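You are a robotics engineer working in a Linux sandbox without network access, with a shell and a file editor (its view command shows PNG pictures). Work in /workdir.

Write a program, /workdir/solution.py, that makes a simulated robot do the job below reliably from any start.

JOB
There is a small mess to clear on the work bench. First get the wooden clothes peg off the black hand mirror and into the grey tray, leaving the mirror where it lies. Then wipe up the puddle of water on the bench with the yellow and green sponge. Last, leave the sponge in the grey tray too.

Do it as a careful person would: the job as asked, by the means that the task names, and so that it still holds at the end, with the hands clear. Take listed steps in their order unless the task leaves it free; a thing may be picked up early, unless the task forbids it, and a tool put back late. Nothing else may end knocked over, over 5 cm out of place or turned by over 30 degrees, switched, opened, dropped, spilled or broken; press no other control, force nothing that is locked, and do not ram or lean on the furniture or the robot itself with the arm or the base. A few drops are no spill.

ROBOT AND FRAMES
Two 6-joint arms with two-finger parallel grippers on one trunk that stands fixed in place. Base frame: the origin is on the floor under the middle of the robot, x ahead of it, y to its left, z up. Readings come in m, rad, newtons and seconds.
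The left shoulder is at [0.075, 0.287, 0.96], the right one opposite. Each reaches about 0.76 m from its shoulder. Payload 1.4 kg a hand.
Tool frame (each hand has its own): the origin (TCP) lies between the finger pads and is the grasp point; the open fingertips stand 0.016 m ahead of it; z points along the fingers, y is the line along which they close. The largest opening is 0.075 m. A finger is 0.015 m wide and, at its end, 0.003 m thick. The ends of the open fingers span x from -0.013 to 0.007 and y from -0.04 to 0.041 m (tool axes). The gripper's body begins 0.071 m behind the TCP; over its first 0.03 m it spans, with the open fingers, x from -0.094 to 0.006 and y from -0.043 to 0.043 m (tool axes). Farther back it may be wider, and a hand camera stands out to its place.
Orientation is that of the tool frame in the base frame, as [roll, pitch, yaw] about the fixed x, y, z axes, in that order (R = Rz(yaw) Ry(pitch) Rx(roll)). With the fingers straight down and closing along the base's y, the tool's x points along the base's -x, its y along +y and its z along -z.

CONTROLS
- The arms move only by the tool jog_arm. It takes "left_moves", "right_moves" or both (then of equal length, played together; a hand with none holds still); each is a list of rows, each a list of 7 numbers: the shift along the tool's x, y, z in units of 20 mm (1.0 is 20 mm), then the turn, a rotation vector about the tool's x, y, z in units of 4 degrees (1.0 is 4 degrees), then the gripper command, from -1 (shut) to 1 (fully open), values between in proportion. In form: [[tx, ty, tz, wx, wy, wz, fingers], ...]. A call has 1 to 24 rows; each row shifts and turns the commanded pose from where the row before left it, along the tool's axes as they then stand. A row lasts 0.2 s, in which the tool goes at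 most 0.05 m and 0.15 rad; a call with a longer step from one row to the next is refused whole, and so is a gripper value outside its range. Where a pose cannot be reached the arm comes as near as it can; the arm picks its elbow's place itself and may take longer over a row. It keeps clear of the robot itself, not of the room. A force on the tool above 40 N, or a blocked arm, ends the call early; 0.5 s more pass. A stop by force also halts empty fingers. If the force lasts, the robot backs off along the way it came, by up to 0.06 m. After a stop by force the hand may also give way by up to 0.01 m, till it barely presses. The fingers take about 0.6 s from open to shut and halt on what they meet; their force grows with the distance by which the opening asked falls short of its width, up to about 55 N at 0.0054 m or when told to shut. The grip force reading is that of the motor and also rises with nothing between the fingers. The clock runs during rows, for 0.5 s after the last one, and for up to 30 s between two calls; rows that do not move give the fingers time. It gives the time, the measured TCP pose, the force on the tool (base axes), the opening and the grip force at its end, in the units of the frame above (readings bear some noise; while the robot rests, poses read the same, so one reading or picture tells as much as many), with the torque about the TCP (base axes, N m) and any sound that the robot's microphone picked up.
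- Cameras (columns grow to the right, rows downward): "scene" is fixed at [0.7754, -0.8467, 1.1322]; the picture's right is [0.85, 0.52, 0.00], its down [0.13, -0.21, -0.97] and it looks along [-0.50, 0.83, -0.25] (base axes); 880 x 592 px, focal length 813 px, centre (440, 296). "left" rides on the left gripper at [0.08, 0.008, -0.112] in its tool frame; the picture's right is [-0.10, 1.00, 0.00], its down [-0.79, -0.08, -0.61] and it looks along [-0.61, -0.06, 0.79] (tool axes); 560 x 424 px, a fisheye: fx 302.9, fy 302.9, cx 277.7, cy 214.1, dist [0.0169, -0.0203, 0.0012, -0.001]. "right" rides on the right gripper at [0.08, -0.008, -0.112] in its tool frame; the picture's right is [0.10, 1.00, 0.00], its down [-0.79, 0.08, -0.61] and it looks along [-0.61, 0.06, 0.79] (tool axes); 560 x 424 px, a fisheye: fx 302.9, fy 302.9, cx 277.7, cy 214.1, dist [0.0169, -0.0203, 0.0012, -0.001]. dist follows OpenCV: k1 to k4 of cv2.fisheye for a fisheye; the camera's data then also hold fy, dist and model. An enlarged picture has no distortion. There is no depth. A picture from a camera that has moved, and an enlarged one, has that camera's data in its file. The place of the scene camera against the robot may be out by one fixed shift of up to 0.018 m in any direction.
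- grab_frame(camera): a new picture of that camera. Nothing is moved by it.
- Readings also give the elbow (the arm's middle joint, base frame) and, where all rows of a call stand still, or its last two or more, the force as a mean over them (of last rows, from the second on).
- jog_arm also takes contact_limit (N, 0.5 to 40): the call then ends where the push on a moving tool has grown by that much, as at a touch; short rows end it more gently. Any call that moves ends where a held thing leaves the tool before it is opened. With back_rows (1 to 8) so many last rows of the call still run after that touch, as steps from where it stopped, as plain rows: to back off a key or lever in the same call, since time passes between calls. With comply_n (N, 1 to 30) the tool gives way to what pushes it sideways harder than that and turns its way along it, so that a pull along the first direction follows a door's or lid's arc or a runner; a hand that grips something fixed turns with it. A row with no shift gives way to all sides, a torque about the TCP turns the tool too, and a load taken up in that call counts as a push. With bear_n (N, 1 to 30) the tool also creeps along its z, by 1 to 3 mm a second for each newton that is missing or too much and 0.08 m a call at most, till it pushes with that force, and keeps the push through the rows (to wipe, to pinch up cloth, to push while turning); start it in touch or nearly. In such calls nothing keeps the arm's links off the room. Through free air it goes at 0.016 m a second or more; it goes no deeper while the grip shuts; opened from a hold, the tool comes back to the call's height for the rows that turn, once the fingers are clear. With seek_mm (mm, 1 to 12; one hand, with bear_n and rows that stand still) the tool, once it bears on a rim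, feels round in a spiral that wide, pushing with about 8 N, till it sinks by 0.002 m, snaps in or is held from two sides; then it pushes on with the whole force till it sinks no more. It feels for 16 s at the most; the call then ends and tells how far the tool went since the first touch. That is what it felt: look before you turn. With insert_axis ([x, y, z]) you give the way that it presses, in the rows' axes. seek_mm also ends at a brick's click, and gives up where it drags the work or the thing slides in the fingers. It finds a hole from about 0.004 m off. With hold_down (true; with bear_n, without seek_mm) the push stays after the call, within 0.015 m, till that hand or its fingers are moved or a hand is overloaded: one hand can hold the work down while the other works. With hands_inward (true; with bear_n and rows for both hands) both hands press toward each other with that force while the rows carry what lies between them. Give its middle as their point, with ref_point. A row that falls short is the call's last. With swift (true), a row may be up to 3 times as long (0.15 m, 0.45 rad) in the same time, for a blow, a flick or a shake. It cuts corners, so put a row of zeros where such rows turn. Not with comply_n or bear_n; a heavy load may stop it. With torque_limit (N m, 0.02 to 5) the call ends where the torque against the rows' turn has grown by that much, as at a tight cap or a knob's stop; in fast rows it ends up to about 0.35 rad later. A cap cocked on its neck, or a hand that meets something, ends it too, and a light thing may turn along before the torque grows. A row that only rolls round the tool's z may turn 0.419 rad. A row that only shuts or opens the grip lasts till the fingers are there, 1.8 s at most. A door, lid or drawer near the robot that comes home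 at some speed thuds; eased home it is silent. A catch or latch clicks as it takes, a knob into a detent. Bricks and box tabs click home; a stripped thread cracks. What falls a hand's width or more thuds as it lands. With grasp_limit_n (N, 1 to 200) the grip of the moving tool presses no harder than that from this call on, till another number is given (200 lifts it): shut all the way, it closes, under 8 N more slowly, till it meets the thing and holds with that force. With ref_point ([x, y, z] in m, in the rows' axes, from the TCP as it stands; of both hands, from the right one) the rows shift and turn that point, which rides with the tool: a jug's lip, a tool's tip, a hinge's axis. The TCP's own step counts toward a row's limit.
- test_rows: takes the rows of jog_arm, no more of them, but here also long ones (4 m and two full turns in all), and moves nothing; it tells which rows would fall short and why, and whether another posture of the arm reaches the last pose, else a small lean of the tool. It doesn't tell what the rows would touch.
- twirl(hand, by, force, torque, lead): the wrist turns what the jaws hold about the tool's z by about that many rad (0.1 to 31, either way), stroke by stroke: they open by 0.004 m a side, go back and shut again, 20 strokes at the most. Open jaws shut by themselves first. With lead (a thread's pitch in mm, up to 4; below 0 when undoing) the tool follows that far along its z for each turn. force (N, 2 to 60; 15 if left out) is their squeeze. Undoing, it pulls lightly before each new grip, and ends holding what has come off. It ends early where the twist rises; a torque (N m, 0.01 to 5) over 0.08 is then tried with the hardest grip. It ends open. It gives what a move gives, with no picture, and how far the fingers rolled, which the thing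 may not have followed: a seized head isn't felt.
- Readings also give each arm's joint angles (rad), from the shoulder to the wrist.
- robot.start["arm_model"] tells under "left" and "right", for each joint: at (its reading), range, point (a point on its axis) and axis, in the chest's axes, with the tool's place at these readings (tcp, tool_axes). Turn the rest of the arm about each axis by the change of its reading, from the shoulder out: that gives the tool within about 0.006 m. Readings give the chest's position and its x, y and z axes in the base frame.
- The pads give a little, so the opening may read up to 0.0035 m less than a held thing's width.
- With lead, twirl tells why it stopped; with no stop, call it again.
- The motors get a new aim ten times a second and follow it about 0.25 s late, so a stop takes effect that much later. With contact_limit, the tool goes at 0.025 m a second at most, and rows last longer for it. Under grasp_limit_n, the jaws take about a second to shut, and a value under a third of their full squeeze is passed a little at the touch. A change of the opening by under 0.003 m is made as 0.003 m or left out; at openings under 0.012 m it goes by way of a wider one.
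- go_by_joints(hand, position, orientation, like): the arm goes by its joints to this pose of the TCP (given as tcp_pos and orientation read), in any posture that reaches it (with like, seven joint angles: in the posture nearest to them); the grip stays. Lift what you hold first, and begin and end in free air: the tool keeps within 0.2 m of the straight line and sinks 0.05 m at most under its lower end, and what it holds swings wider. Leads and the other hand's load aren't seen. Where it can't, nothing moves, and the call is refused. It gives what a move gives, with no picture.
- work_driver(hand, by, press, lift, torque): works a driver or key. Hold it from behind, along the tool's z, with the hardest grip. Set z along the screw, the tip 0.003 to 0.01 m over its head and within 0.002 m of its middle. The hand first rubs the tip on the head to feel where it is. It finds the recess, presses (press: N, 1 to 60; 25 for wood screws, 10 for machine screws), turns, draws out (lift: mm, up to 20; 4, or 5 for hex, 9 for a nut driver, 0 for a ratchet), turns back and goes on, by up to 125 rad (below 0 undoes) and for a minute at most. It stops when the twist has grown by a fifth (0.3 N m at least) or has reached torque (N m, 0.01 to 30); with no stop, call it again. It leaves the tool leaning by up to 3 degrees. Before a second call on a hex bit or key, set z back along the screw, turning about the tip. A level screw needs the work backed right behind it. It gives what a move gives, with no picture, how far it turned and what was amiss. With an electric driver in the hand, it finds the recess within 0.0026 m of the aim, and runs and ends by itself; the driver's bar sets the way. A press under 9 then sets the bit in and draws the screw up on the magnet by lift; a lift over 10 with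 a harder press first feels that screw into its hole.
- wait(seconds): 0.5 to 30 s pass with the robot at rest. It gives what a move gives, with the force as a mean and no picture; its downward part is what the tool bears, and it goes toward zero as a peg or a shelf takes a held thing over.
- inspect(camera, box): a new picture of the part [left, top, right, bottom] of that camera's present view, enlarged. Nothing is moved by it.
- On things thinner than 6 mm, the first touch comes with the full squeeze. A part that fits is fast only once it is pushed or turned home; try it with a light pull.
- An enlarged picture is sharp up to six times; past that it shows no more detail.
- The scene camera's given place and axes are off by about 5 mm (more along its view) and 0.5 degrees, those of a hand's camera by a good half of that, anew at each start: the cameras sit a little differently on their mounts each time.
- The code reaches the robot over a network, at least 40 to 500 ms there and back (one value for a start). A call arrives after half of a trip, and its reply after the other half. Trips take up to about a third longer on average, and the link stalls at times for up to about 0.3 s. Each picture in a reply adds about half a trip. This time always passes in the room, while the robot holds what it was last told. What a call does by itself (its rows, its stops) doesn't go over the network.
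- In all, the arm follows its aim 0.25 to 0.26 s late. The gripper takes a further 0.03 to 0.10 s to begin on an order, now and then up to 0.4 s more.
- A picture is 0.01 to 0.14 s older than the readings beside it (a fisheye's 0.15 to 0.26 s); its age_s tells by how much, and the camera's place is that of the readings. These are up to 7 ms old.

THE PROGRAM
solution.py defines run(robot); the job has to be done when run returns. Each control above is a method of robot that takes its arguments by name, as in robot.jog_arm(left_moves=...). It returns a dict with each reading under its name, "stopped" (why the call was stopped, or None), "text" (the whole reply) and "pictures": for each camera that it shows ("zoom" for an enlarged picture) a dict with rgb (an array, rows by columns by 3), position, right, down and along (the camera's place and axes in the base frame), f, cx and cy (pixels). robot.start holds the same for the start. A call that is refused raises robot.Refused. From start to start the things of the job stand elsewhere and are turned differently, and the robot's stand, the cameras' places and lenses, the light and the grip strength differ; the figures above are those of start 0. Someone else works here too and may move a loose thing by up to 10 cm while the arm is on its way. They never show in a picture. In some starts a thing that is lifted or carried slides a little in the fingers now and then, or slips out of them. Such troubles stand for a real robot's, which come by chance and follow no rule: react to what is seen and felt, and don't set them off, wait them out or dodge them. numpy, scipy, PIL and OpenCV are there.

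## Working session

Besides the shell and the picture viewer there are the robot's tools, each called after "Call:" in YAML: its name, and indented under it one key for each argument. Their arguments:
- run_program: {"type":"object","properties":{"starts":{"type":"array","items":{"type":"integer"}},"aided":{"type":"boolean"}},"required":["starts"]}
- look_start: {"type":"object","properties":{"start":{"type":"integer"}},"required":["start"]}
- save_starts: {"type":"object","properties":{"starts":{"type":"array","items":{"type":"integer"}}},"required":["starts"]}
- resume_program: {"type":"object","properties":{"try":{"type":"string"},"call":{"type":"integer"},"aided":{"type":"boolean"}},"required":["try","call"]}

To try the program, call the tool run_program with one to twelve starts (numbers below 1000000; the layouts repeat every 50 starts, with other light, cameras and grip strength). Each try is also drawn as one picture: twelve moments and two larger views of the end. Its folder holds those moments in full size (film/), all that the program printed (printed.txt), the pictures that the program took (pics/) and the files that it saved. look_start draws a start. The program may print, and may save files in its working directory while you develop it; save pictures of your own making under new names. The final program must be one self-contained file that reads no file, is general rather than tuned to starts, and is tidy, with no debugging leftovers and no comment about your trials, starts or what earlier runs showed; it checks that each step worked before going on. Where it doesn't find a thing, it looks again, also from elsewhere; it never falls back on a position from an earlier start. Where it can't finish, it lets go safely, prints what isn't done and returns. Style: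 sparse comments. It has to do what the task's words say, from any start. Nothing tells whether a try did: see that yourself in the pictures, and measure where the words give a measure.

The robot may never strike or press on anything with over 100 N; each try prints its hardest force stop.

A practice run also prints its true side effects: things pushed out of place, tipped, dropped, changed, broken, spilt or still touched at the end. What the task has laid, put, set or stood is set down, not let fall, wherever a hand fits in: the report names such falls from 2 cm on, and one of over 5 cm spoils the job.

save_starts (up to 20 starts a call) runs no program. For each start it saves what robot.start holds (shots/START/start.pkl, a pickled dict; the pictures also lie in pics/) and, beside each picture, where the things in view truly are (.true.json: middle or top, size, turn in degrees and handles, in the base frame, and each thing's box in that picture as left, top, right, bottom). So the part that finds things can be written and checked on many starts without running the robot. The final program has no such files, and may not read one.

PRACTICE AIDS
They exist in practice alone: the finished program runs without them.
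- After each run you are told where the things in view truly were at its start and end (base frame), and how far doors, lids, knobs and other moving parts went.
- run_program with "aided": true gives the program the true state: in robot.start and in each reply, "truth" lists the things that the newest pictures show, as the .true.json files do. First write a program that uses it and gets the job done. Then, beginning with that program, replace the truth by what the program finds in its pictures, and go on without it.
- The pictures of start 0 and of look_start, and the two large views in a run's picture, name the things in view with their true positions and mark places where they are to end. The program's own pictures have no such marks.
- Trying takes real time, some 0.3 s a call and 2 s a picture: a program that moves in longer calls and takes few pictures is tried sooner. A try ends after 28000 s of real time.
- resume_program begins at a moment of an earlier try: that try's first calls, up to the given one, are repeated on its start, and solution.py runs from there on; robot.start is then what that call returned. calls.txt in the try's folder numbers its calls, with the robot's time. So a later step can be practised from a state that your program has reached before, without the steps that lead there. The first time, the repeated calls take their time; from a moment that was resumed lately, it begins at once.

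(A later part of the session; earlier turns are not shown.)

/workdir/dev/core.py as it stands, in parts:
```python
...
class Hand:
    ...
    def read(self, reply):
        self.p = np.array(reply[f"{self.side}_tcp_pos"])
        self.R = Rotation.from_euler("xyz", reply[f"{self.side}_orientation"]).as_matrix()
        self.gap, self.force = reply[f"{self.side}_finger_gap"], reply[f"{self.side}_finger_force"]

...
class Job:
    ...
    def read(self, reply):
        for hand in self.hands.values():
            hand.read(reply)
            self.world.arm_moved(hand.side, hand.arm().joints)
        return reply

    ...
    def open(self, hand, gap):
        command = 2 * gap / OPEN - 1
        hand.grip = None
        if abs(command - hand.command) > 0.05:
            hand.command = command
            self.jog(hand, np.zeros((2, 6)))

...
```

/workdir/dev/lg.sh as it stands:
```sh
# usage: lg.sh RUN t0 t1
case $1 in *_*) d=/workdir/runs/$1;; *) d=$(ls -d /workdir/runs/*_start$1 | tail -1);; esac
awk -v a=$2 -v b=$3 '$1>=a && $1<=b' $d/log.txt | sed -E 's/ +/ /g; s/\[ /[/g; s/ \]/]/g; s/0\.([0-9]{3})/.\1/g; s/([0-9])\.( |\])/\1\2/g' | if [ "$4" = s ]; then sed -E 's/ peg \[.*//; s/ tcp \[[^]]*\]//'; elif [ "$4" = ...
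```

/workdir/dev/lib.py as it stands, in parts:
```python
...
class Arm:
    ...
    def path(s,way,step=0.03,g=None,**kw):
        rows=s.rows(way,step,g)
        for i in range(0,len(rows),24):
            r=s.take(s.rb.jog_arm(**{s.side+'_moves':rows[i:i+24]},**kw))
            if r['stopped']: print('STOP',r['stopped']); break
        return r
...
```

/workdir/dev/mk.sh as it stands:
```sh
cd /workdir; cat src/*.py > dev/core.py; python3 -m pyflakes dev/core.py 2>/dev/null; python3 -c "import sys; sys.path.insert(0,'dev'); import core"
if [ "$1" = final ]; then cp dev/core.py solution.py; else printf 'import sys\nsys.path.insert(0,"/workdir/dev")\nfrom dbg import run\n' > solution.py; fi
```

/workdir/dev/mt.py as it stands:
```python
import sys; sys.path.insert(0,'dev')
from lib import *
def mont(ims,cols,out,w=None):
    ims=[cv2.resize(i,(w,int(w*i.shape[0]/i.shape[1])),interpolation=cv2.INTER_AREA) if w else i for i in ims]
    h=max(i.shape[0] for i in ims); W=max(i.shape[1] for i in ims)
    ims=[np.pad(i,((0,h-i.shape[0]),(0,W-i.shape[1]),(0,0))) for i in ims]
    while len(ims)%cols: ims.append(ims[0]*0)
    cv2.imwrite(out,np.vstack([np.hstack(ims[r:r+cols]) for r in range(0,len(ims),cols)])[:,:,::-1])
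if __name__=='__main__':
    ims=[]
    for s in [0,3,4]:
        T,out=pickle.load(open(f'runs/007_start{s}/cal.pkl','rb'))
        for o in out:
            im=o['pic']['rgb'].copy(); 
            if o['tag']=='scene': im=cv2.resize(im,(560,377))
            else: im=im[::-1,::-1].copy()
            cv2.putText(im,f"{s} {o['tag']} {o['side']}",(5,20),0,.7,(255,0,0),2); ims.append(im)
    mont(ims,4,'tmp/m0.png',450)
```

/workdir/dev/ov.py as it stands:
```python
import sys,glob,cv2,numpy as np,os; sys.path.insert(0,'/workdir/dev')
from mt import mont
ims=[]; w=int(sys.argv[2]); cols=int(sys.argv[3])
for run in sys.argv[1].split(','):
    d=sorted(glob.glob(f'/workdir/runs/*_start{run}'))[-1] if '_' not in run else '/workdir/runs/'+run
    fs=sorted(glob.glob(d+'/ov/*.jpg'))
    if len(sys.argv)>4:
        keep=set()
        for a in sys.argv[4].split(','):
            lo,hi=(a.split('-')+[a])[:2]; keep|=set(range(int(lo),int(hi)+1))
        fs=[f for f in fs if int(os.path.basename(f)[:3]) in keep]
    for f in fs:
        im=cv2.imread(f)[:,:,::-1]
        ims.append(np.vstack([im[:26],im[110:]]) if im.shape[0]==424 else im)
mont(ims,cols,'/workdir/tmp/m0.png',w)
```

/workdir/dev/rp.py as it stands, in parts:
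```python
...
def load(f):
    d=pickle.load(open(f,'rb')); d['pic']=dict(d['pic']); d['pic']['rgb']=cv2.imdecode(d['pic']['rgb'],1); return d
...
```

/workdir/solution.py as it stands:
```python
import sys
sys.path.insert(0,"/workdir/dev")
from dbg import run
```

Call:
run_program:
  starts: [122,123,124,125,126,127,128,129]

```text
start 122: the program ran to its end; ended at 195 s after 138 calls; force stops 0; side effects: none; picture: runs/023_start122/film.png
truly, at the start (base frame, m): clothes peg middle [0.496, -0.1, 0.817], turned -90.0 degrees; tray middle [0.511, 0.268, 0.808], turned -2.0 degrees; sponge middle [0.61, 0.111, 0.816]; hand mirror middle [0.5, -0.1, 0.806], turned -90.0 degrees; labelled spray head middle [0.454, 0.309, 0.91], turned -85.0 degrees; labelled spray trigger middle [0.452, 0.328, 0.978], turned to -0.0 degrees (shut 0.0, open 22.0); labelled spray bottle middle [0.454, 0.303, 0.886], turned -85.0 degrees; beige jaw middle [0.504, -0.096, 0.817], turned to -0.0 degrees (shut 0.0, open 16.0)
truly, at the end (base frame, m): clothes peg middle [0.442, 0.22, 0.809], turned 58.0 degrees; tray middle [0.511, 0.268, 0.808], turned -2.0 degrees; sponge middle [0.572, 0.214, 0.82]; hand mirror middle [0.499, -0.101, 0.806], turned -90.0 degrees; labelled spray trigger middle [0.452, 0.328, 0.978], turned to -0.0 degrees (shut 0.0, open 22.0); labelled spray head middle [0.454, 0.309, 0.91], turned -85.0 degrees; labelled spray bottle middle [0.454, 0.303, 0.886], turned -85.0 degrees; beige jaw middle [0.434, 0.221, 0.809], turned to -0.0 degrees (shut 0.0, open 16.0)
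truly, parts that move: labelled spray trigger turns from 0 (shut) to 22 (open) degrees: -0 at the start, -0 to -0 on the way, -0 at the end; beige jaw turns from 0 (shut) to 16 (open) degrees: -0 at the start, -0 to -0 on the way, -0 at the end; top left drawer slides from 0 (shut) to 400 (open) mm: 0 at the start, 0 to 0 on the way, 0 at the end; left cupboard door turns from 0 (shut) to 95 (open) degrees: 0 at the start, 0 to 0 on the way, 0 at the end; middle left drawer slides from 0 (shut) to 400 (open) mm: 0 at the start, 0 to 0 on the way, 0 at the end
Done: peg and sponge are in the tray, and the bench is dry.

start 123: the program ran to its end; ended at 277 s after 164 calls; force stops 0; side effects: none; picture: runs/023_start123/film.png
truly, at the start (base frame, m): clothes peg middle [0.496, -0.2, 0.817], turned -90.0 degrees; tray middle [0.5, 0.241, 0.808], turned -180.0 degrees; sponge middle [0.63, -0.056, 0.816]; hand mirror middle [0.5, -0.2, 0.806], turned -90.0 degrees; labelled spray trigger middle [0.562, 0.183, 0.978], turned to -0.0 degrees (shut 0.0, open 22.0); labelled spray head middle [0.559, 0.202, 0.91], turned 97.0 degrees; labelled spray bottle middle [0.559, 0.208, 0.886], turned 97.0 degrees; beige jaw middle [0.504, -0.196, 0.817], turned to -0.0 degrees (shut 0.0, open 16.0); top left drawer middle [0.59, 0.135, 0.667], slid to 0.0 (shut 0.0, open 0.4)
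truly, at the end (base frame, m): clothes peg middle [0.453, 0.291, 0.809], turned -14.0 degrees; tray middle [0.5, 0.241, 0.808], turned -180.0 degrees; sponge middle [0.468, 0.215, 0.82]; hand mirror middle [0.499, -0.201, 0.806], turned -89.0 degrees; beige jaw middle [0.452, 0.299, 0.809], turned to -0.0 degrees (shut 0.0, open 16.0); labelled spray head middle [0.559, 0.202, 0.91], turned 97.0 degrees; labelled spray trigger middle [0.562, 0.183, 0.978], turned to -0.0 degrees (shut 0.0, open 22.0); labelled spray bottle middle [0.559, 0.208, 0.886], turned 97.0 degrees
truly, parts that move: labelled spray trigger turns from 0 (shut) to 22 (open) degrees: -0 at the start, -0 to -0 on the way, -0 at the end; beige jaw turns from 0 (shut) to 16 (open) degrees: -0 at the start, -0 to -0 on the way, -0 at the end; top left drawer slides from 0 (shut) to 400 (open) mm: 0 at the start, 0 to 0 on the way, 0 at the end; left cupboard door turns from 0 (shut) to 95 (open) degrees: 0 at the start, 0 to 0 on the way, 0 at the end; middle left drawer slides from 0 (shut) to 400 (open) mm: 0 at the start, 0 to 0 on the way, 0 at the end
Done: peg and sponge are in the tray, and the bench is dry.

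start 124: the program ran to its end; ended at 230 s after 152 calls; force stops 0; side effects: none; picture: runs/023_start124/film.png
truly, at the start (base frame, m): clothes peg middle [0.496, -0.1, 0.817], turned -90.0 degrees; tray middle [0.487, 0.286, 0.808], turned 169.0 degrees; sponge middle [0.628, 0.016, 0.816]; hand mirror middle [0.5, -0.1, 0.806], turned -90.0 degrees; labelled spray trigger middle [0.536, 0.217, 0.978], turned to -0.0 degrees (shut 0.0, open 22.0); labelled spray head middle [0.537, 0.236, 0.91], turned 86.0 degrees; labelled spray bottle middle [0.538, 0.242, 0.886], turned 86.0 degrees; beige jaw middle [0.504, -0.096, 0.817], turned to -0.0 degrees (shut 0.0, open 16.0)
truly, at the end (base frame, m): clothes peg middle [0.467, 0.327, 0.809], turned -41.0 degrees; tray middle [0.487, 0.286, 0.808], turned 169.0 degrees; sponge middle [0.434, 0.249, 0.82]; hand mirror middle [0.5, -0.1, 0.806], turned -90.0 degrees; labelled spray head middle [0.538, 0.236, 0.91], turned 86.0 degrees; labelled spray trigger middle [0.536, 0.217, 0.978], turned to -0.0 degrees (shut 0.0, open 22.0); beige jaw middle [0.469, 0.335, 0.809], turned to -0.0 degrees (shut 0.0, open 16.0); labelled spray bottle middle [0.538, 0.242, 0.886], turned 86.0 degrees
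truly, parts that move: labelled spray trigger turns from 0 (shut) to 22 (open) degrees: -0 at the start, -0 to -0 on the way, -0 at the end; beige jaw turns from 0 (shut) to 16 (open) degrees: -0 at the start, -0 to -0 on the way, -0 at the end; top left drawer slides from 0 (shut) to 400 (open) mm: 0 at the start, 0 to 0 on the way, 0 at the end; left cupboard door turns from 0 (shut) to 95 (open) degrees: 0 at the start, 0 to 0 on the way, 0 at the end; middle left drawer slides from 0 (shut) to 400 (open) mm: 0 at the start, 0 to 0 on the way, 0 at the end
Done: peg and sponge are in the tray, and the bench is dry.

start 125: the program ran to its end; ended at 264 s after 179 calls; force stops 0; side effects: none; picture: runs/023_start125/film.png
truly, at the start (base frame, m): clothes peg middle [0.496, -0.25, 0.817], turned -90.0 degrees; tray middle [0.489, 0.19, 0.808], turned 14.0 degrees; sponge middle [0.613, -0.144, 0.816]; hand mirror middle [0.5, -0.25, 0.806], turned -90.0 degrees; labelled spray head middle [0.422, 0.213, 0.91], turned -69.0 degrees; labelled spray trigger middle [0.415, 0.231, 0.978], turned to -0.0 degrees (shut 0.0, open 22.0); labelled spray bottle middle [0.424, 0.208, 0.886], turned -69.0 degrees; beige jaw middle [0.504, -0.246, 0.817], turned to -0.0 degrees (shut 0.0, open 16.0)
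truly, at the end (base frame, m): clothes peg middle [0.429, 0.125, 0.809], turned -106.0 degrees; tray middle [0.49, 0.19, 0.808], turned 14.0 degrees; sponge middle [0.559, 0.152, 0.82]; hand mirror middle [0.5, -0.25, 0.806], turned -90.0 degrees; labelled spray trigger middle [0.416, 0.231, 0.978], turned to -0.0 degrees (shut 0.0, open 22.0); labelled spray head middle [0.423, 0.213, 0.91], turned -69.0 degrees; labelled spray bottle middle [0.425, 0.208, 0.886], turned -69.0 degrees; beige jaw middle [0.437, 0.126, 0.809], turned to -0.0 degrees (shut 0.0, open 16.0)
truly, parts that move: labelled spray trigger turns from 0 (shut) to 22 (open) degrees: -0 at the start, -0 to -0 on the way, -0 at the end; beige jaw turns from 0 (shut) to 16 (open) degrees: -0 at the start, -0 to -0 on the way, -0 at the end; top left drawer slides from 0 (shut) to 400 (open) mm: 0 at the start, 0 to 0 on the way, 0 at the end; left cupboard door turns from 0 (shut) to 95 (open) degrees: 0 at the start, 0 to 0 on the way, 0 at the end; middle left drawer slides from 0 (shut) to 400 (open) mm: 0 at the start, 0 to 0 on the way, 0 at the end
Done: peg and sponge are in the tray, and the bench is dry.

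start 126: the program ran to its end; ended at 320 s after 195 calls; force stops 0; side effects: none; picture: runs/023_start126/film.png
truly, at the start (base frame, m): clothes peg middle [0.446, -0.2, 0.817], turned -90.0 degrees; tray middle [0.47, 0.223, 0.808], turned 92.0 degrees; sponge middle [0.579, -0.111, 0.816]; hand mirror middle [0.45, -0.2, 0.806], turned -90.0 degrees; labelled spray trigger middle [0.415, 0.159, 0.978], turned to -0.0 degrees (shut 0.0, open 22.0); labelled spray head middle [0.433, 0.162, 0.91], turned 9.0 degrees; labelled spray bottle middle [0.439, 0.163, 0.886], turned 9.0 degrees; beige jaw middle [0.454, -0.196, 0.817], turned to -0.0 degrees (shut 0.0, open 16.0); top left drawer middle [0.54, 0.135, 0.667], slid to 0.0 (shut 0.0, open 0.4)
truly, at the end (base frame, m): clothes peg middle [0.418, 0.293, 0.809], turned 47.0 degrees; tray middle [0.469, 0.224, 0.808], turned 92.0 degrees; sponge middle [0.495, 0.274, 0.82]; hand mirror middle [0.45, -0.2, 0.806], turned -90.0 degrees; labelled spray trigger middle [0.414, 0.16, 0.978], turned to -0.0 degrees (shut 0.0, open 22.0); labelled spray head middle [0.433, 0.163, 0.91], turned 9.0 degrees; beige jaw middle [0.41, 0.296, 0.809], turned to -0.0 degrees (shut 0.0, open 16.0); labelled spray bottle middle [0.439, 0.164, 0.886], turned 9.0 degrees
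truly, parts that move: labelled spray trigger turns from 0 (shut) to 22 (open) degrees: -0 at the start, -0 to -0 on the way, -0 at the end; beige jaw turns from 0 (shut) to 16 (open) degrees: -0 at the start, -0 to -0 on the way, -0 at the end; top left drawer slides from 0 (shut) to 400 (open) mm: 0 at the start, 0 to 0 on the way, 0 at the end; left cupboard door turns from 0 (shut) to 95 (open) degrees: 0 at the start, 0 to 0 on the way, 0 at the end; middle left drawer slides from 0 (shut) to 400 (open) mm: 0 at the start, 0 to 0 on the way, 0 at the end
Done: peg and sponge are in the tray, and the bench is dry.

start 127: the program ran to its end; ended at 215 s after 139 calls; force stops 0; side effects: none; picture: runs/023_start127/film.png
truly, at the start (base frame, m): clothes peg middle [0.496, -0.15, 0.817], turned -90.0 degrees; tray middle [0.501, 0.255, 0.808], turned -5.0 degrees; sponge middle [0.608, 0.048, 0.816]; hand mirror middle [0.5, -0.15, 0.806], turned -90.0 degrees; labelled spray head middle [0.445, 0.299, 0.91], turned -88.0 degrees; labelled spray trigger middle [0.444, 0.318, 0.978], turned to -0.0 degrees (shut 0.0, open 22.0); labelled spray bottle middle [0.446, 0.293, 0.886], turned -88.0 degrees; beige jaw middle [0.504, -0.146, 0.817], turned to -0.0 degrees (shut 0.0, open 16.0)
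truly, at the end (base frame, m): clothes peg middle [0.424, 0.22, 0.809], turned -124.0 degrees; tray middle [0.501, 0.255, 0.808], turned -5.0 degrees; sponge middle [0.562, 0.199, 0.82]; hand mirror middle [0.5, -0.15, 0.806], turned -90.0 degrees; labelled spray trigger middle [0.444, 0.317, 0.978], turned to -0.0 degrees (shut 0.0, open 22.0); labelled spray head middle [0.445, 0.298, 0.91], turned -88.0 degrees; labelled spray bottle middle [0.445, 0.292, 0.886], turned -88.0 degrees; beige jaw middle [0.432, 0.218, 0.809], turned to -0.0 degrees (shut 0.0, open 16.0)
truly, parts that move: labelled spray trigger turns from 0 (shut) to 22 (open) degrees: -0 at the start, -0 to -0 on the way, -0 at the end; beige jaw turns from 0 (shut) to 16 (open) degrees: -0 at the start, -0 to -0 on the way, -0 at the end; top left drawer slides from 0 (shut) to 400 (open) mm: 0 at the start, 0 to 0 on the way, 0 at the end; left cupboard door turns from 0 (shut) to 95 (open) degrees: 0 at the start, 0 to 0 on the way, 0 at the end; middle left drawer slides from 0 (shut) to 400 (open) mm: 0 at the start, 0 to 0 on the way, 0 at the end
Done: peg and sponge are in the tray, and the bench is dry.

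start 128: the program ran to its end; ended at 203 s after 141 calls; force stops 0; side effects: none; picture: runs/023_start128/film.png
truly, at the start (base frame, m): clothes peg middle [0.446, -0.1, 0.817], turned -90.0 degrees; tray middle [0.444, 0.308, 0.808], turned 19.0 degrees; sponge middle [0.583, 0.066, 0.816]; hand mirror middle [0.45, -0.1, 0.806], turned -90.0 degrees; labelled spray head middle [0.375, 0.325, 0.91], turned -64.0 degrees; labelled spray trigger middle [0.367, 0.343, 0.978], turned to -0.0 degrees (shut 0.0, open 22.0); labelled spray bottle middle [0.378, 0.32, 0.886], turned -64.0 degrees; beige jaw middle [0.454, -0.096, 0.817], turned to -0.0 degrees (shut 0.0, open 16.0); top left drawer middle [0.54, 0.235, 0.667], slid to 0.0 (shut 0.0, open 0.4)
truly, at the end (base frame, m): clothes peg middle [0.387, 0.234, 0.809], turned -101.0 degrees; tray middle [0.443, 0.308, 0.808], turned 19.0 degrees; sponge middle [0.506, 0.277, 0.82]; hand mirror middle [0.449, -0.1, 0.806], turned -89.0 degrees; labelled spray trigger middle [0.367, 0.343, 0.978], turned to -0.0 degrees (shut 0.0, open 22.0); labelled spray head middle [0.375, 0.325, 0.91], turned -64.0 degrees; labelled spray bottle middle [0.378, 0.32, 0.886], turned -64.0 degrees; beige jaw middle [0.394, 0.236, 0.809], turned to -0.0 degrees (shut 0.0, open 16.0)
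truly, parts that move: labelled spray trigger turns from 0 (shut) to 22 (open) degrees: -0 at the start, -0 to -0 on the way, -0 at the end; beige jaw turns from 0 (shut) to 16 (open) degrees: -0 at the start, -0 to -0 on the way, -0 at the end; top left drawer slides from 0 (shut) to 400 (open) mm: 0 at the start, 0 to 0 on the way, 0 at the end; left cupboard door turns from 0 (shut) to 95 (open) degrees: 0 at the start, 0 to 0 on the way, 0 at the end; middle left drawer slides from 0 (shut) to 400 (open) mm: 0 at the start, 0 to 0 on the way, 0 at the end
Done: peg and sponge are in the tray, and the bench is dry.

start 129: the program ran to its end; ended at 264 s after 170 calls; force stops 0; side effects: none; picture: runs/023_start129/film.png
truly, at the start (base frame, m): clothes peg middle [0.496, -0.15, 0.817], turned -90.0 degrees; tray middle [0.528, 0.253, 0.808], turned 81.0 degrees; sponge middle [0.645, -0.013, 0.816]; hand mirror middle [0.5, -0.15, 0.806], turned -90.0 degrees; labelled spray trigger middle [0.461, 0.201, 0.978], turned to -0.0 degrees (shut 0.0, open 22.0); labelled spray head middle [0.48, 0.201, 0.91], turned -2.0 degrees; labelled spray bottle middle [0.486, 0.201, 0.886], turned -2.0 degrees; beige jaw middle [0.504, -0.146, 0.817], turned to -0.0 degrees (shut 0.0, open 16.0); top left drawer middle [0.59, 0.185, 0.667], slid to 0.0 (shut 0.0, open 0.4)
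truly, at the end (base frame, m): clothes peg middle [0.586, 0.308, 0.809], turned -69.0 degrees; tray middle [0.531, 0.255, 0.808], turned 80.0 degrees; sponge middle [0.515, 0.309, 0.82]; hand mirror middle [0.5, -0.15, 0.806], turned -90.0 degrees; labelled spray trigger middle [0.462, 0.203, 0.978], turned to -0.0 degrees (shut 0.0, open 22.0); labelled spray head middle [0.482, 0.202, 0.91], turned -3.0 degrees; labelled spray bottle middle [0.488, 0.202, 0.886], turned -3.0 degrees; beige jaw middle [0.591, 0.314, 0.809], turned to -0.0 degrees (shut 0.0, open 16.0)
truly, parts that move: labelled spray trigger turns from 0 (shut) to 22 (open) degrees: -0 at the start, -0 to -0 on the way, -0 at the end; beige jaw turns from 0 (shut) to 16 (open) degrees: -0 at the start, -0 to -0 on the way, -0 at the end; top left drawer slides from 0 (shut) to 400 (open) mm: 0 at the start, 0 to 0 on the way, 0 at the end; left cupboard door turns from 0 (shut) to 95 (open) degrees: 0 at the start, 0 to 0 on the way, 0 at the end; middle left drawer slides from 0 (shut) to 400 (open) mm: 0 at the start, 0 to 0 on the way, 0 at the end
Done: peg and sponge are in the tray, and the bench is dry.
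```

```bash
cd /workdir; python3 dev/sum.py 023; grep -h clearness runs/023_*/log.txt | tr -s ' \n' ' '
```

```text
122 |P tray:l42 |S wipe:l28 tray:l28 w0 w0 | 195s 138c 25l
123 |P bench:r10 |P tray:l26 |S drag:r45 |S wipe:l42b tray:l42b w0 w0 | 277s 164c 32l
124 |P tray:l34 |S drag:l45 |S wipe:l35b tray:l35b w0 w0 | 229s 152c 27l
125 |P tray:r42 |S drag:r33 |S wipe:r28 bench:r28 |S tray:l20 w0 w0 | 264s 179c 35l
126 |P bench:r10 |P tray:l10 |S wipe:r28 bench:r28 |S tray:l28b w0 w0 | 320s 195c 37l
127 |P tray:r42 [82s moved peg [20 29 -1]] |S drag:l45 |S wipe:l28 tray:l28 w0 w0 | 214s 139c 27l
128 |P tray:r42 |S drag:l45 |S wipe:l20 tray:l20 w0 w0 | 203s 141c 26l
129 |P bench:r10 |P tray:l-10 |S drag:r45 |S wipe:l35b tray:l35b w0 w0 | 264s 170c 33l
 28 bottle clearness 0.64 28 bottle clearness 0.65 30 bottle clearness 0.76 26 bottle clearness 0.72 28 bottle clearness 0.58 27 bottle clearness 0.74 29 bottle clearness 0.63 25 bottle clearness 0.48 
```

```bash
cd /workdir; bash dev/lg.sh 023_start127 60 220 | grep -E 'PUT|look' | sed -E 's/fix.*peg/peg/' | head -24; python3 dev/ov.py 127 560 3 9-11
```

```text
 64 look 9 r t peg [.417 .185 .957]
 82 look 10 r t p peg [.449 .235 .952]
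 103 look 11 l m s peg [.449 .235 .952]
 108 look 12 l m s peg [.448 .235 .952]
 116 look 13 l t m s peg [.448 .234 .952]
 123 look 14 l t m s peg [.448 .234 .951]
 127 look 15 l t m s peg [.448 .234 .951]
 130 look 16 l t m s peg [.448 .234 .951]
 133 look 17 l t m s peg [.448 .234 .951]
 136 look 18 l t s peg [.448 .234 .951]
 139 look 19 l t s peg [.448 .234 .951]
 146 look 20 r f t m p peg [.439 .225 .989]
 152 look 21 l t m peg [.439 .225 .988]
 175 PUT left [.568 .195 -.085] # 110
 178 look 22 l t peg [.439 .225 .989]
 182 look 23 r f t m p peg [.438 .225 .986]
 193 look 24 l t s peg [.438 .225 .986]
 207 look 25 l f t m s p peg [.434 .216 .966]
 207 look 26 l f t m s p peg [.434 .216 .963]
 214 look 27 l f t m s p peg [.433 .215 .952]
 214 END calls 139 looks 27
```

View /workdir/tmp/m0.png

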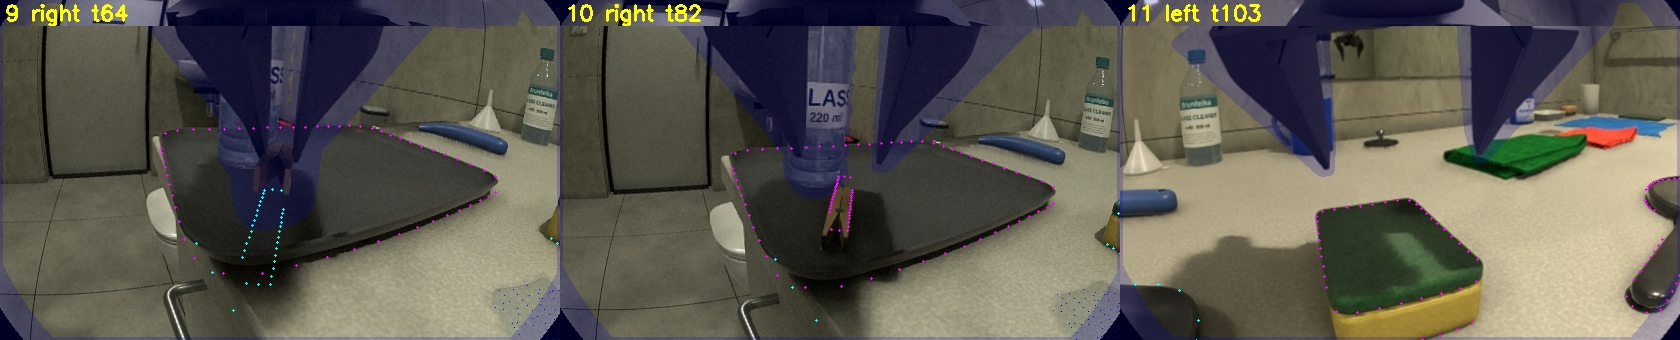

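```bash
cd /workdir; rm -f dev/fault; bash dev/mk.sh final; python3 - <<'E'
import ast,re,collections
src=open('solution.py').read(); t=ast.parse(src)
names=[n.name for n in ast.walk(t) if isinstance(n,(ast.FunctionDef,ast.ClassDef))]
names+=[x.id for n in t.body if isinstance(n,ast.Assign) for g in n.targets for x in ast.walk(g) if isinstance(x,ast.Name)]
names+=[a.asname or a.name for n in t.body if isinstance(n,(ast.Import,ast.ImportFrom)) for a in n.names]
print('unused',[n for n in names if len(re.findall(r'\b'+n+r'\b',src))<2])
for f in ast.walk(t):
    if isinstance(f,ast.FunctionDef):
        used={x.id for x in ast.walk(f) if isinstance(x,ast.Name) and isinstance(x.ctx,ast.Load)}
        un=[a.arg for a in f.args.args if a.arg not in used and a.arg!='self']+[x.id for x in ast.walk(f) if isinstance(x,ast.Name) and isinstance(x.ctx,ast.Store) and x.id not in used and x.id!='_']
        if un: print(f.name,un)
print(len(src.splitlines())); print([l for l in src.splitlines() if '#' in l and '-----' not in l])
E
ls runs/023_start126/pics | tail -8; python3 - <<'E'
import sys,glob; sys.path.insert(0,'/workdir/dev'); import cv2,numpy as np
from rp import load
fs=sorted(glob.glob('/workdir/runs/023_start126/looks/*.pkl'))
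ims=[load(f)['pic']['rgb'][::-1,::-1,::-1] for f in (fs[0],fs[-2])]
cv2.imwrite('/workdir/tmp/m0.png',cv2.resize(np.hstack([i[90:400] for i in ims]),None,fx=1.4,fy=1.4,interpolation=cv2.INTER_CUBIC))
E
```

```text
unused ['__getitem__']
1638
['PEG = Slab(0.071, 0.012, 0.002, 0.012)  # 10 by 14 mm across, and it may lie either way', 'BOTTLE = ((0.025, 0.0, 0.165), (0.040, 0.155, 0.210))  # radius, foot, top', '# An edge lies at height `far` where it faces away from the camera, else at `near`.', "# tip: fingertips above the thing's underside; depth: place of contact beyond the TCP;", '# descent: stations on the way down, with their tolerance along, across and up in mm.', '# The kinds are "tray", "bench" and "drag". With `wipe`, the water comes before the spot.', '# Poses to look from (x, y, z, yaw in degrees); the last of each hand is where it waits.', '    # -- moving', '    # -- looking', '    # -- steps of the job']
224_left.json
224_left.png
225_zoom.json
225_zoom.png
226_left.json
226_left.png
229_left.json
229_left.png
```

View /workdir/tmp/m0.png

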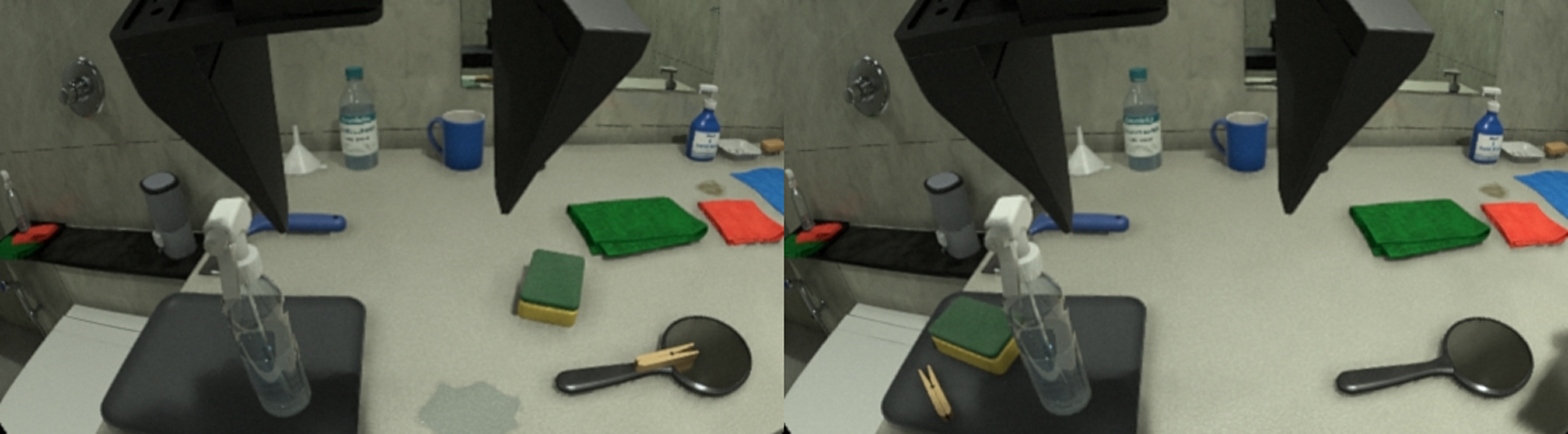

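Call:
run_program:
  starts: [30,31,32,33,34,35,36,37,38,39]

```text
start 30: the program ran to its end; ended at 270 s after 179 calls; force stops 0; side effects: none; picture: runs/024_start30/film.png
truly, at the start (base frame, m): clothes peg middle [0.496, -0.25, 0.817], turned -90.0 degrees; tray middle [0.467, 0.183, 0.808], turned 86.0 degrees; sponge middle [0.619, -0.064, 0.816]; hand mirror middle [0.5, -0.25, 0.806], turned -90.0 degrees; labelled spray trigger middle [0.405, 0.126, 0.978], turned to -0.0 degrees (shut 0.0, open 22.0); labelled spray head middle [0.424, 0.127, 0.91], turned 3.0 degrees; labelled spray bottle middle [0.43, 0.127, 0.886], turned 3.0 degrees; beige jaw middle [0.504, -0.246, 0.817], turned to -0.0 degrees (shut 0.0, open 16.0); top left drawer middle [0.59, 0.085, 0.667], slid to 0.0 (shut 0.0, open 0.4)
truly, at the end (base frame, m): clothes peg middle [0.533, 0.239, 0.809], turned 86.0 degrees; tray middle [0.47, 0.183, 0.808], turned 85.0 degrees; sponge middle [0.465, 0.222, 0.82]; hand mirror middle [0.5, -0.25, 0.806], turned -90.0 degrees; labelled spray trigger middle [0.407, 0.127, 0.978], turned to -0.0 degrees (shut 0.0, open 22.0); labelled spray head middle [0.426, 0.128, 0.91], turned 2.0 degrees; labelled spray bottle middle [0.432, 0.128, 0.886], turned 2.0 degrees; beige jaw middle [0.525, 0.236, 0.809], turned to -0.0 degrees (shut 0.0, open 16.0)
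truly, parts that move: labelled spray trigger turns from 0 (shut) to 22 (open) degrees: -0 at the start, -0 to -0 on the way, -0 at the end; beige jaw turns from 0 (shut) to 16 (open) degrees: -0 at the start, -0 to -0 on the way, -0 at the end; top left drawer slides from 0 (shut) to 400 (open) mm: 0 at the start, 0 to 0 on the way, 0 at the end; left cupboard door turns from 0 (shut) to 95 (open) degrees: 0 at the start, 0 to 0 on the way, 0 at the end; middle left drawer slides from 0 (shut) to 400 (open) mm: 0 at the start, 0 to 0 on the way, 0 at the end
Done: peg and sponge are in the tray, and the bench is dry.

start 31: the program ran to its end; ended at 193 s after 124 calls; force stops 0; side effects: none; picture: runs/024_start31/film.png
truly, at the start (base frame, m): clothes peg middle [0.496, -0.1, 0.817], turned -90.0 degrees; tray middle [0.52, 0.29, 0.808], turned -90.0 degrees; sponge middle [0.618, 0.081, 0.816]; hand mirror middle [0.5, -0.1, 0.806], turned -90.0 degrees; labelled spray head middle [0.559, 0.349, 0.91], turned -173.0 degrees; labelled spray trigger middle [0.578, 0.351, 0.978], turned to -0.0 degrees (shut 0.0, open 22.0); labelled spray bottle middle [0.553, 0.348, 0.886], turned -173.0 degrees; beige jaw middle [0.504, -0.096, 0.817], turned to -0.0 degrees (shut 0.0, open 16.0)
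truly, at the end (base frame, m): clothes peg middle [0.576, 0.225, 0.809], turned 60.0 degrees; tray middle [0.52, 0.29, 0.808], turned -90.0 degrees; sponge middle [0.495, 0.238, 0.82]; hand mirror middle [0.5, -0.1, 0.806], turned -90.0 degrees; labelled spray head middle [0.559, 0.349, 0.91], turned -173.0 degrees; labelled spray trigger middle [0.578, 0.352, 0.978], turned to -0.0 degrees (shut 0.0, open 22.0); labelled spray bottle middle [0.553, 0.348, 0.886], turned -173.0 degrees; beige jaw middle [0.567, 0.225, 0.809], turned to -0.0 degrees (shut 0.0, open 16.0)
truly, parts that move: labelled spray trigger turns from 0 (shut) to 22 (open) degrees: -0 at the start, -0 to -0 on the way, -0 at the end; beige jaw turns from 0 (shut) to 16 (open) degrees: -0 at the start, -0 to -0 on the way, -0 at the end; top left drawer slides from 0 (shut) to 400 (open) mm: 0 at the start, 0 to 0 on the way, 0 at the end; left cupboard door turns from 0 (shut) to 95 (open) degrees: 0 at the start, 0 to 0 on the way, 0 at the end; middle left drawer slides from 0 (shut) to 400 (open) mm: 0 at the start, 0 to 0 on the way, 0 at the end
Done: peg and sponge are in the tray, and the bench is dry.

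start 32: the program ran to its end; ended at 264 s after 177 calls; force stops 0; side effects: none; picture: runs/024_start32/film.png
truly, at the start (base frame, m): clothes peg middle [0.496, -0.2, 0.817], turned -90.0 degrees; tray middle [0.484, 0.175, 0.808], turned 0.0 degrees; sponge middle [0.607, -0.016, 0.816]; hand mirror middle [0.5, -0.2, 0.806], turned -90.0 degrees; labelled spray head middle [0.425, 0.214, 0.91], turned -83.0 degrees; labelled spray trigger middle [0.423, 0.233, 0.978], turned to -0.0 degrees (shut 0.0, open 22.0); labelled spray bottle middle [0.426, 0.208, 0.886], turned -83.0 degrees; beige jaw middle [0.504, -0.196, 0.817], turned to -0.0 degrees (shut 0.0, open 16.0)
truly, at the end (base frame, m): clothes peg middle [0.565, 0.162, 0.809], turned -60.0 degrees; tray middle [0.489, 0.178, 0.808], turned 1.0 degrees; sponge middle [0.481, 0.137, 0.82]; hand mirror middle [0.5, -0.2, 0.806], turned -90.0 degrees; labelled spray trigger middle [0.427, 0.235, 0.978], turned to -0.0 degrees (shut 0.0, open 22.0); labelled spray head middle [0.429, 0.216, 0.91], turned -82.0 degrees; labelled spray bottle middle [0.43, 0.21, 0.886], turned -82.0 degrees; beige jaw middle [0.569, 0.169, 0.809], turned to -0.0 degrees (shut 0.0, open 16.0)
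truly, parts that move: labelled spray trigger turns from 0 (shut) to 22 (open) degrees: -0 at the start, -0 to -0 on the way, -0 at the end; beige jaw turns from 0 (shut) to 16 (open) degrees: -0 at the start, -0 to -0 on the way, -0 at the end; top left drawer slides from 0 (shut) to 400 (open) mm: 0 at the start, 0 to 0 on the way, 0 at the end; left cupboard door turns from 0 (shut) to 95 (open) degrees: 0 at the start, 0 to 0 on the way, 0 at the end; middle left drawer slides from 0 (shut) to 400 (open) mm: 0 at the start, 0 to 0 on the way, 0 at the end
Done: peg and sponge are in the tray, and the bench is dry.

start 33: the program ran to its end; ended at 190 s after 127 calls; force stops 0; side effects: none; picture: runs/024_start33/film.png
truly, at the start (base frame, m): clothes peg middle [0.496, -0.15, 0.817], turned -90.0 degrees; tray middle [0.498, 0.25, 0.808], turned 16.0 degrees; sponge middle [0.632, 0.009, 0.816]; hand mirror middle [0.5, -0.15, 0.806], turned -90.0 degrees; labelled spray head middle [0.43, 0.271, 0.91], turned -67.0 degrees; labelled spray bottle middle [0.433, 0.265, 0.886], turned -67.0 degrees; beige jaw middle [0.504, -0.146, 0.817], turned to -0.0 degrees (shut 0.0, open 16.0)
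truly, at the end (base frame, m): clothes peg middle [0.439, 0.185, 0.809], turned -105.0 degrees; tray middle [0.498, 0.25, 0.808], turned 16.0 degrees; sponge middle [0.573, 0.215, 0.82]; hand mirror middle [0.5, -0.15, 0.806], turned -90.0 degrees; labelled spray trigger middle [0.423, 0.288, 0.978], turned to -0.0 degrees (shut 0.0, open 22.0); labelled spray head middle [0.43, 0.271, 0.91], turned -67.0 degrees; labelled spray bottle middle [0.433, 0.265, 0.886], turned -67.0 degrees; beige jaw middle [0.447, 0.186, 0.809], turned to -0.0 degrees (shut 0.0, open 16.0)
truly, parts that move: beige jaw turns from 0 (shut) to 16 (open) degrees: -0 at the start, -0 to -0 on the way, -0 at the end; labelled spray trigger turns from 0 (shut) to 22 (open) degrees: -0 at the start, -0 to -0 on the way, -0 at the end; top left drawer slides from 0 (shut) to 400 (open) mm: 0 at the start, 0 to 0 on the way, 0 at the end; left cupboard door turns from 0 (shut) to 95 (open) degrees: 0 at the start, 0 to 0 on the way, 0 at the end; middle left drawer slides from 0 (shut) to 400 (open) mm: 0 at the start, 0 to 0 on the way, 0 at the end
Done: peg and sponge are in the tray, and the bench is dry.

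start 34: the program ran to its end; ended at 314 s after 170 calls; force stops 0; side effects: none; picture: runs/024_start34/film.png
truly, at the start (base frame, m): clothes peg middle [0.496, -0.15, 0.817], turned -90.0 degrees; tray middle [0.491, 0.285, 0.808], turned -73.0 degrees; sponge middle [0.642, 0.001, 0.816]; hand mirror middle [0.5, -0.15, 0.806], turned -90.0 degrees; labelled spray head middle [0.511, 0.353, 0.91], turned -156.0 degrees; labelled spray trigger middle [0.528, 0.361, 0.978], turned to -0.0 degrees (shut 0.0, open 22.0); labelled spray bottle middle [0.505, 0.351, 0.886], turned -156.0 degrees; beige jaw middle [0.504, -0.146, 0.817], turned to -0.0 degrees (shut 0.0, open 16.0)
truly, at the end (base frame, m): clothes peg middle [0.444, 0.297, 0.809], turned 107.0 degrees; tray middle [0.497, 0.288, 0.808], turned -73.0 degrees; sponge middle [0.511, 0.24, 0.82]; hand mirror middle [0.499, -0.151, 0.806], turned -90.0 degrees; labelled spray head middle [0.516, 0.356, 0.91], turned -156.0 degrees; labelled spray trigger middle [0.533, 0.363, 0.978], turned to -0.0 degrees (shut 0.0, open 22.0); labelled spray bottle middle [0.51, 0.353, 0.886], turned -156.0 degrees; beige jaw middle [0.439, 0.291, 0.809], turned to -0.0 degrees (shut 0.0, open 16.0)
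truly, parts that move: labelled spray trigger turns from 0 (shut) to 22 (open) degrees: -0 at the start, -0 to -0 on the way, -0 at the end; beige jaw turns from 0 (shut) to 16 (open) degrees: -0 at the start, -0 to -0 on the way, -0 at the end; top left drawer slides from 0 (shut) to 400 (open) mm: 0 at the start, 0 to 0 on the way, 0 at the end; left cupboard door turns from 0 (shut) to 95 (open) degrees: 0 at the start, 0 to 0 on the way, 0 at the end; middle left drawer slides from 0 (shut) to 400 (open) mm: 0 at the start, 0 to 0 on the way, 0 at the end
Done: peg and sponge are in the tray, and the bench is dry.

start 35: the program ran to its end; ended at 265 s after 176 calls; force stops 0; side effects: none; picture: runs/024_start35/film.png
truly, at the start (base frame, m): clothes peg middle [0.496, -0.15, 0.817], turned -90.0 degrees; tray middle [0.497, 0.243, 0.808], turned -177.0 degrees; sponge middle [0.6, 0.068, 0.816]; hand mirror middle [0.5, -0.15, 0.806], turned -90.0 degrees; labelled spray head middle [0.558, 0.207, 0.91], turned 100.0 degrees; labelled spray trigger middle [0.562, 0.188, 0.978], turned to -0.0 degrees (shut 0.0, open 22.0); labelled spray bottle middle [0.557, 0.213, 0.886], turned 100.0 degrees; beige jaw middle [0.504, -0.146, 0.817], turned to -0.0 degrees (shut 0.0, open 16.0)
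truly, at the end (base frame, m): clothes peg middle [0.452, 0.288, 0.809], turned -12.0 degrees; tray middle [0.497, 0.243, 0.808], turned -177.0 degrees; sponge middle [0.45, 0.214, 0.82]; hand mirror middle [0.5, -0.15, 0.806], turned -90.0 degrees; beige jaw middle [0.45, 0.296, 0.809], turned to -0.0 degrees (shut 0.0, open 16.0); labelled spray head middle [0.558, 0.207, 0.91], turned 100.0 degrees; labelled spray trigger middle [0.562, 0.188, 0.978], turned to -0.0 degrees (shut 0.0, open 22.0); labelled spray bottle middle [0.557, 0.213, 0.886], turned 100.0 degrees
truly, parts that move: labelled spray trigger turns from 0 (shut) to 22 (open) degrees: -0 at the start, -0 to -0 on the way, -0 at the end; beige jaw turns from 0 (shut) to 16 (open) degrees: -0 at the start, -0 to -0 on the way, -0 at the end; top left drawer slides from 0 (shut) to 400 (open) mm: 0 at the start, 0 to 0 on the way, 0 at the end; left cupboard door turns from 0 (shut) to 95 (open) degrees: 0 at the start, 0 to 0 on the way, 0 at the end; middle left drawer slides from 0 (shut) to 400 (open) mm: 0 at the start, 0 to 0 on the way, 0 at the end
Done: peg and sponge are in the tray, and the bench is dry.

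start 36: the program ran to its end; ended at 179 s after 123 calls; force stops 0; side effects: none; picture: runs/024_start36/film.png
truly, at the start (base frame, m): clothes peg middle [0.446, -0.15, 0.817], turned -90.0 degrees; tray middle [0.47, 0.24, 0.808], turned -90.0 degrees; sponge middle [0.582, -0.054, 0.816]; hand mirror middle [0.45, -0.15, 0.806], turned -90.0 degrees; labelled spray head middle [0.509, 0.299, 0.91], turned -173.0 degrees; labelled spray trigger middle [0.528, 0.301, 0.978], turned to -0.0 degrees (shut 0.0, open 22.0); labelled spray bottle middle [0.503, 0.298, 0.886], turned -173.0 degrees; beige jaw middle [0.454, -0.146, 0.817], turned to -0.0 degrees (shut 0.0, open 16.0); top left drawer middle [0.54, 0.185, 0.667], slid to 0.0 (shut 0.0, open 0.4)
truly, at the end (base frame, m): clothes peg middle [0.527, 0.181, 0.809], turned 75.0 degrees; tray middle [0.471, 0.24, 0.808], turned -90.0 degrees; sponge middle [0.449, 0.189, 0.82]; hand mirror middle [0.45, -0.15, 0.806], turned -90.0 degrees; labelled spray head middle [0.51, 0.299, 0.91], turned -173.0 degrees; labelled spray trigger middle [0.529, 0.301, 0.978], turned to -0.0 degrees (shut 0.0, open 22.0); labelled spray bottle middle [0.504, 0.298, 0.886], turned -173.0 degrees; beige jaw middle [0.519, 0.179, 0.809], turned to -0.0 degrees (shut 0.0, open 16.0)
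truly, parts that move: labelled spray trigger turns from 0 (shut) to 22 (open) degrees: -0 at the start, -0 to -0 on the way, -0 at the end; beige jaw turns from 0 (shut) to 16 (open) degrees: -0 at the start, -0 to -0 on the way, -0 at the end; top left drawer slides from 0 (shut) to 400 (open) mm: 0 at the start, 0 to 0 on the way, 0 at the end; left cupboard door turns from 0 (shut) to 95 (open) degrees: 0 at the start, 0 to 0 on the way, 0 at the end; middle left drawer slides from 0 (shut) to 400 (open) mm: 0 at the start, 0 to 0 on the way, 0 at the end
Done: peg and sponge are in the tray, and the bench is dry.

start 37: the program ran to its end; ended at 267 s after 165 calls; force stops 0; side effects: none; picture: runs/024_start37/film.png
truly, at the start (base frame, m): clothes peg middle [0.446, -0.2, 0.817], turned -90.0 degrees; tray middle [0.441, 0.23, 0.808], turned -22.0 degrees; sponge middle [0.572, -0.034, 0.816]; hand mirror middle [0.45, -0.2, 0.806], turned -90.0 degrees; labelled spray head middle [0.401, 0.288, 0.91], turned -105.0 degrees; labelled spray trigger middle [0.406, 0.307, 0.978], turned to -0.0 degrees (shut 0.0, open 22.0); labelled spray bottle middle [0.4, 0.283, 0.886], turned -105.0 degrees; beige jaw middle [0.454, -0.196, 0.817], turned to -0.0 degrees (shut 0.0, open 16.0)
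truly, at the end (base frame, m): clothes peg middle [0.524, 0.237, 0.809], turned -82.0 degrees; tray middle [0.441, 0.23, 0.808], turned -22.0 degrees; sponge middle [0.483, 0.16, 0.82]; hand mirror middle [0.449, -0.2, 0.806], turned -90.0 degrees; labelled spray trigger middle [0.406, 0.307, 0.978], turned to -0.0 degrees (shut 0.0, open 22.0); labelled spray head middle [0.401, 0.288, 0.91], turned -105.0 degrees; labelled spray bottle middle [0.4, 0.283, 0.886], turned -105.0 degrees; beige jaw middle [0.531, 0.242, 0.809], turned to -0.0 degrees (shut 0.0, open 16.0)
truly, parts that move: labelled spray trigger turns from 0 (shut) to 22 (open) degrees: -0 at the start, -0 to -0 on the way, -0 at the end; beige jaw turns from 0 (shut) to 16 (open) degrees: -0 at the start, -0 to -0 on the way, -0 at the end; top left drawer slides from 0 (shut) to 400 (open) mm: 0 at the start, 0 to 0 on the way, 0 at the end; left cupboard door turns from 0 (shut) to 95 (open) degrees: 0 at the start, 0 to 0 on the way, 0 at the end; middle left drawer slides from 0 (shut) to 400 (open) mm: 0 at the start, 0 to 0 on the way, 0 at the end
Done: peg and sponge are in the tray, and the bench is dry.

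start 38: the program ran to its end; ended at 206 s after 146 calls; force stops 0; side effects: none; picture: runs/024_start38/film.png
truly, at the start (base frame, m): clothes peg middle [0.446, -0.2, 0.817], turned -90.0 degrees; tray middle [0.435, 0.218, 0.808], turned -3.0 degrees; sponge middle [0.569, 0.006, 0.816]; hand mirror middle [0.45, -0.2, 0.806], turned -90.0 degrees; labelled spray head middle [0.378, 0.259, 0.91], turned -86.0 degrees; labelled spray trigger middle [0.376, 0.278, 0.978], turned to -0.0 degrees (shut 0.0, open 22.0); labelled spray bottle middle [0.378, 0.254, 0.886], turned -86.0 degrees; beige jaw middle [0.454, -0.196, 0.817], turned to -0.0 degrees (shut 0.0, open 16.0); top left drawer middle [0.54, 0.135, 0.667], slid to 0.0 (shut 0.0, open 0.4)
truly, at the end (base frame, m): clothes peg middle [0.408, 0.174, 0.809], turned -78.0 degrees; tray middle [0.435, 0.218, 0.808], turned -3.0 degrees; sponge middle [0.495, 0.165, 0.82]; hand mirror middle [0.45, -0.2, 0.806], turned -90.0 degrees; labelled spray trigger middle [0.376, 0.278, 0.978], turned to -0.0 degrees (shut 0.0, open 22.0); labelled spray head middle [0.378, 0.259, 0.91], turned -86.0 degrees; labelled spray bottle middle [0.378, 0.253, 0.886], turned -86.0 degrees; beige jaw middle [0.415, 0.179, 0.809], turned to -0.0 degrees (shut 0.0, open 16.0)
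truly, parts that move: labelled spray trigger turns from 0 (shut) to 22 (open) degrees: -0 at the start, -0 to -0 on the way, -0 at the end; beige jaw turns from 0 (shut) to 16 (open) degrees: -0 at the start, -0 to -0 on the way, -0 at the end; top left drawer slides from 0 (shut) to 400 (open) mm: 0 at the start, 0 to 0 on the way, 0 at the end; left cupboard door turns from 0 (shut) to 95 (open) degrees: 0 at the start, 0 to 0 on the way, 0 at the end; middle left drawer slides from 0 (shut) to 400 (open) mm: 0 at the start, 0 to 0 on the way, 0 at the end
Done: peg and sponge are in the tray, and the bench is dry.

start 39: the program ran to its end; ended at 190 s after 135 calls; force stops 0; side effects: none; picture: runs/024_start39/film.png
truly, at the start (base frame, m): clothes peg middle [0.446, -0.2, 0.817], turned -90.0 degrees; tray middle [0.47, 0.19, 0.808], turned -90.0 degrees; sponge middle [0.582, -0.116, 0.816]; hand mirror middle [0.45, -0.2, 0.806], turned -90.0 degrees; labelled spray head middle [0.509, 0.249, 0.91], turned -173.0 degrees; labelled spray trigger middle [0.528, 0.251, 0.978], turned to -0.0 degrees (shut 0.0, open 22.0); labelled spray bottle middle [0.503, 0.248, 0.886], turned -173.0 degrees; beige jaw middle [0.454, -0.196, 0.817], turned to -0.0 degrees (shut 0.0, open 16.0); top left drawer middle [0.54, 0.135, 0.667], slid to 0.0 (shut 0.0, open 0.4)
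truly, at the end (base frame, m): clothes peg middle [0.502, 0.12, 0.809], turned -120.0 degrees; tray middle [0.47, 0.19, 0.808], turned -90.0 degrees; sponge middle [0.443, 0.14, 0.82]; hand mirror middle [0.45, -0.2, 0.806], turned -90.0 degrees; labelled spray head middle [0.509, 0.249, 0.91], turned -173.0 degrees; labelled spray trigger middle [0.528, 0.251, 0.978], turned to -0.0 degrees (shut 0.0, open 22.0); labelled spray bottle middle [0.503, 0.248, 0.886], turned -173.0 degrees; beige jaw middle [0.51, 0.119, 0.809], turned to -0.0 degrees (shut 0.0, open 16.0)
truly, parts that move: labelled spray trigger turns from 0 (shut) to 22 (open) degrees: -0 at the start, -0 to -0 on the way, -0 at the end; beige jaw turns from 0 (shut) to 16 (open) degrees: -0 at the start, -0 to -0 on the way, -0 at the end; top left drawer slides from 0 (shut) to 400 (open) mm: 0 at the start, 0 to 0 on the way, 0 at the end; left cupboard door turns from 0 (shut) to 95 (open) degrees: 0 at the start, 0 to 0 on the way, 0 at the end; middle left drawer slides from 0 (shut) to 400 (open) mm: 0 at the start, 0 to 0 on the way, 0 at the end
Done: peg and sponge are in the tray, and the bench is dry.
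```

```bash
cd /workdir; cp solution.py tmp/final_v24.py; cat > dev/ends.py <<'E'
import sys,glob,cv2,numpy as np
tiles=[]
for d in sorted(glob.glob(f'/workdir/runs/{sys.argv[1]}_start*'),key=lambda s:int(s.split('start')[1])):
    zs=sorted(glob.glob(d+'/pics/*zoom.png')); ls=sorted(glob.glob(d+'/pics/*left.png'))
    first=[f for f in ls if int(f.split('/')[-1][:3])>0][0]; after=[f for f in ls if f>zs[-1]][0]
    row=[cv2.resize(cv2.imread(f)[::-1,::-1][190:424,:480],(320,156),interpolation=cv2.INTER_AREA) for f in (first,after)]
    row.append(cv2.resize(cv2.imread(zs[-1])[::-1,::-1],(156,156),interpolation=cv2.INTER_AREA))
    t=np.hstack(row).copy(); cv2.putText(t,d.split('start')[1],(3,16),0,.6,(0,255,255),2); tiles.append(t)
if len(tiles)%2: tiles.append(tiles[0]*0)
cv2.imwrite('/workdir/tmp/m0.png',np.vstack([np.hstack(tiles[i:i+2]) for i in range(0,len(tiles),2)]))
E
python3 dev/ends.py 024
```

```text
(no output)
```

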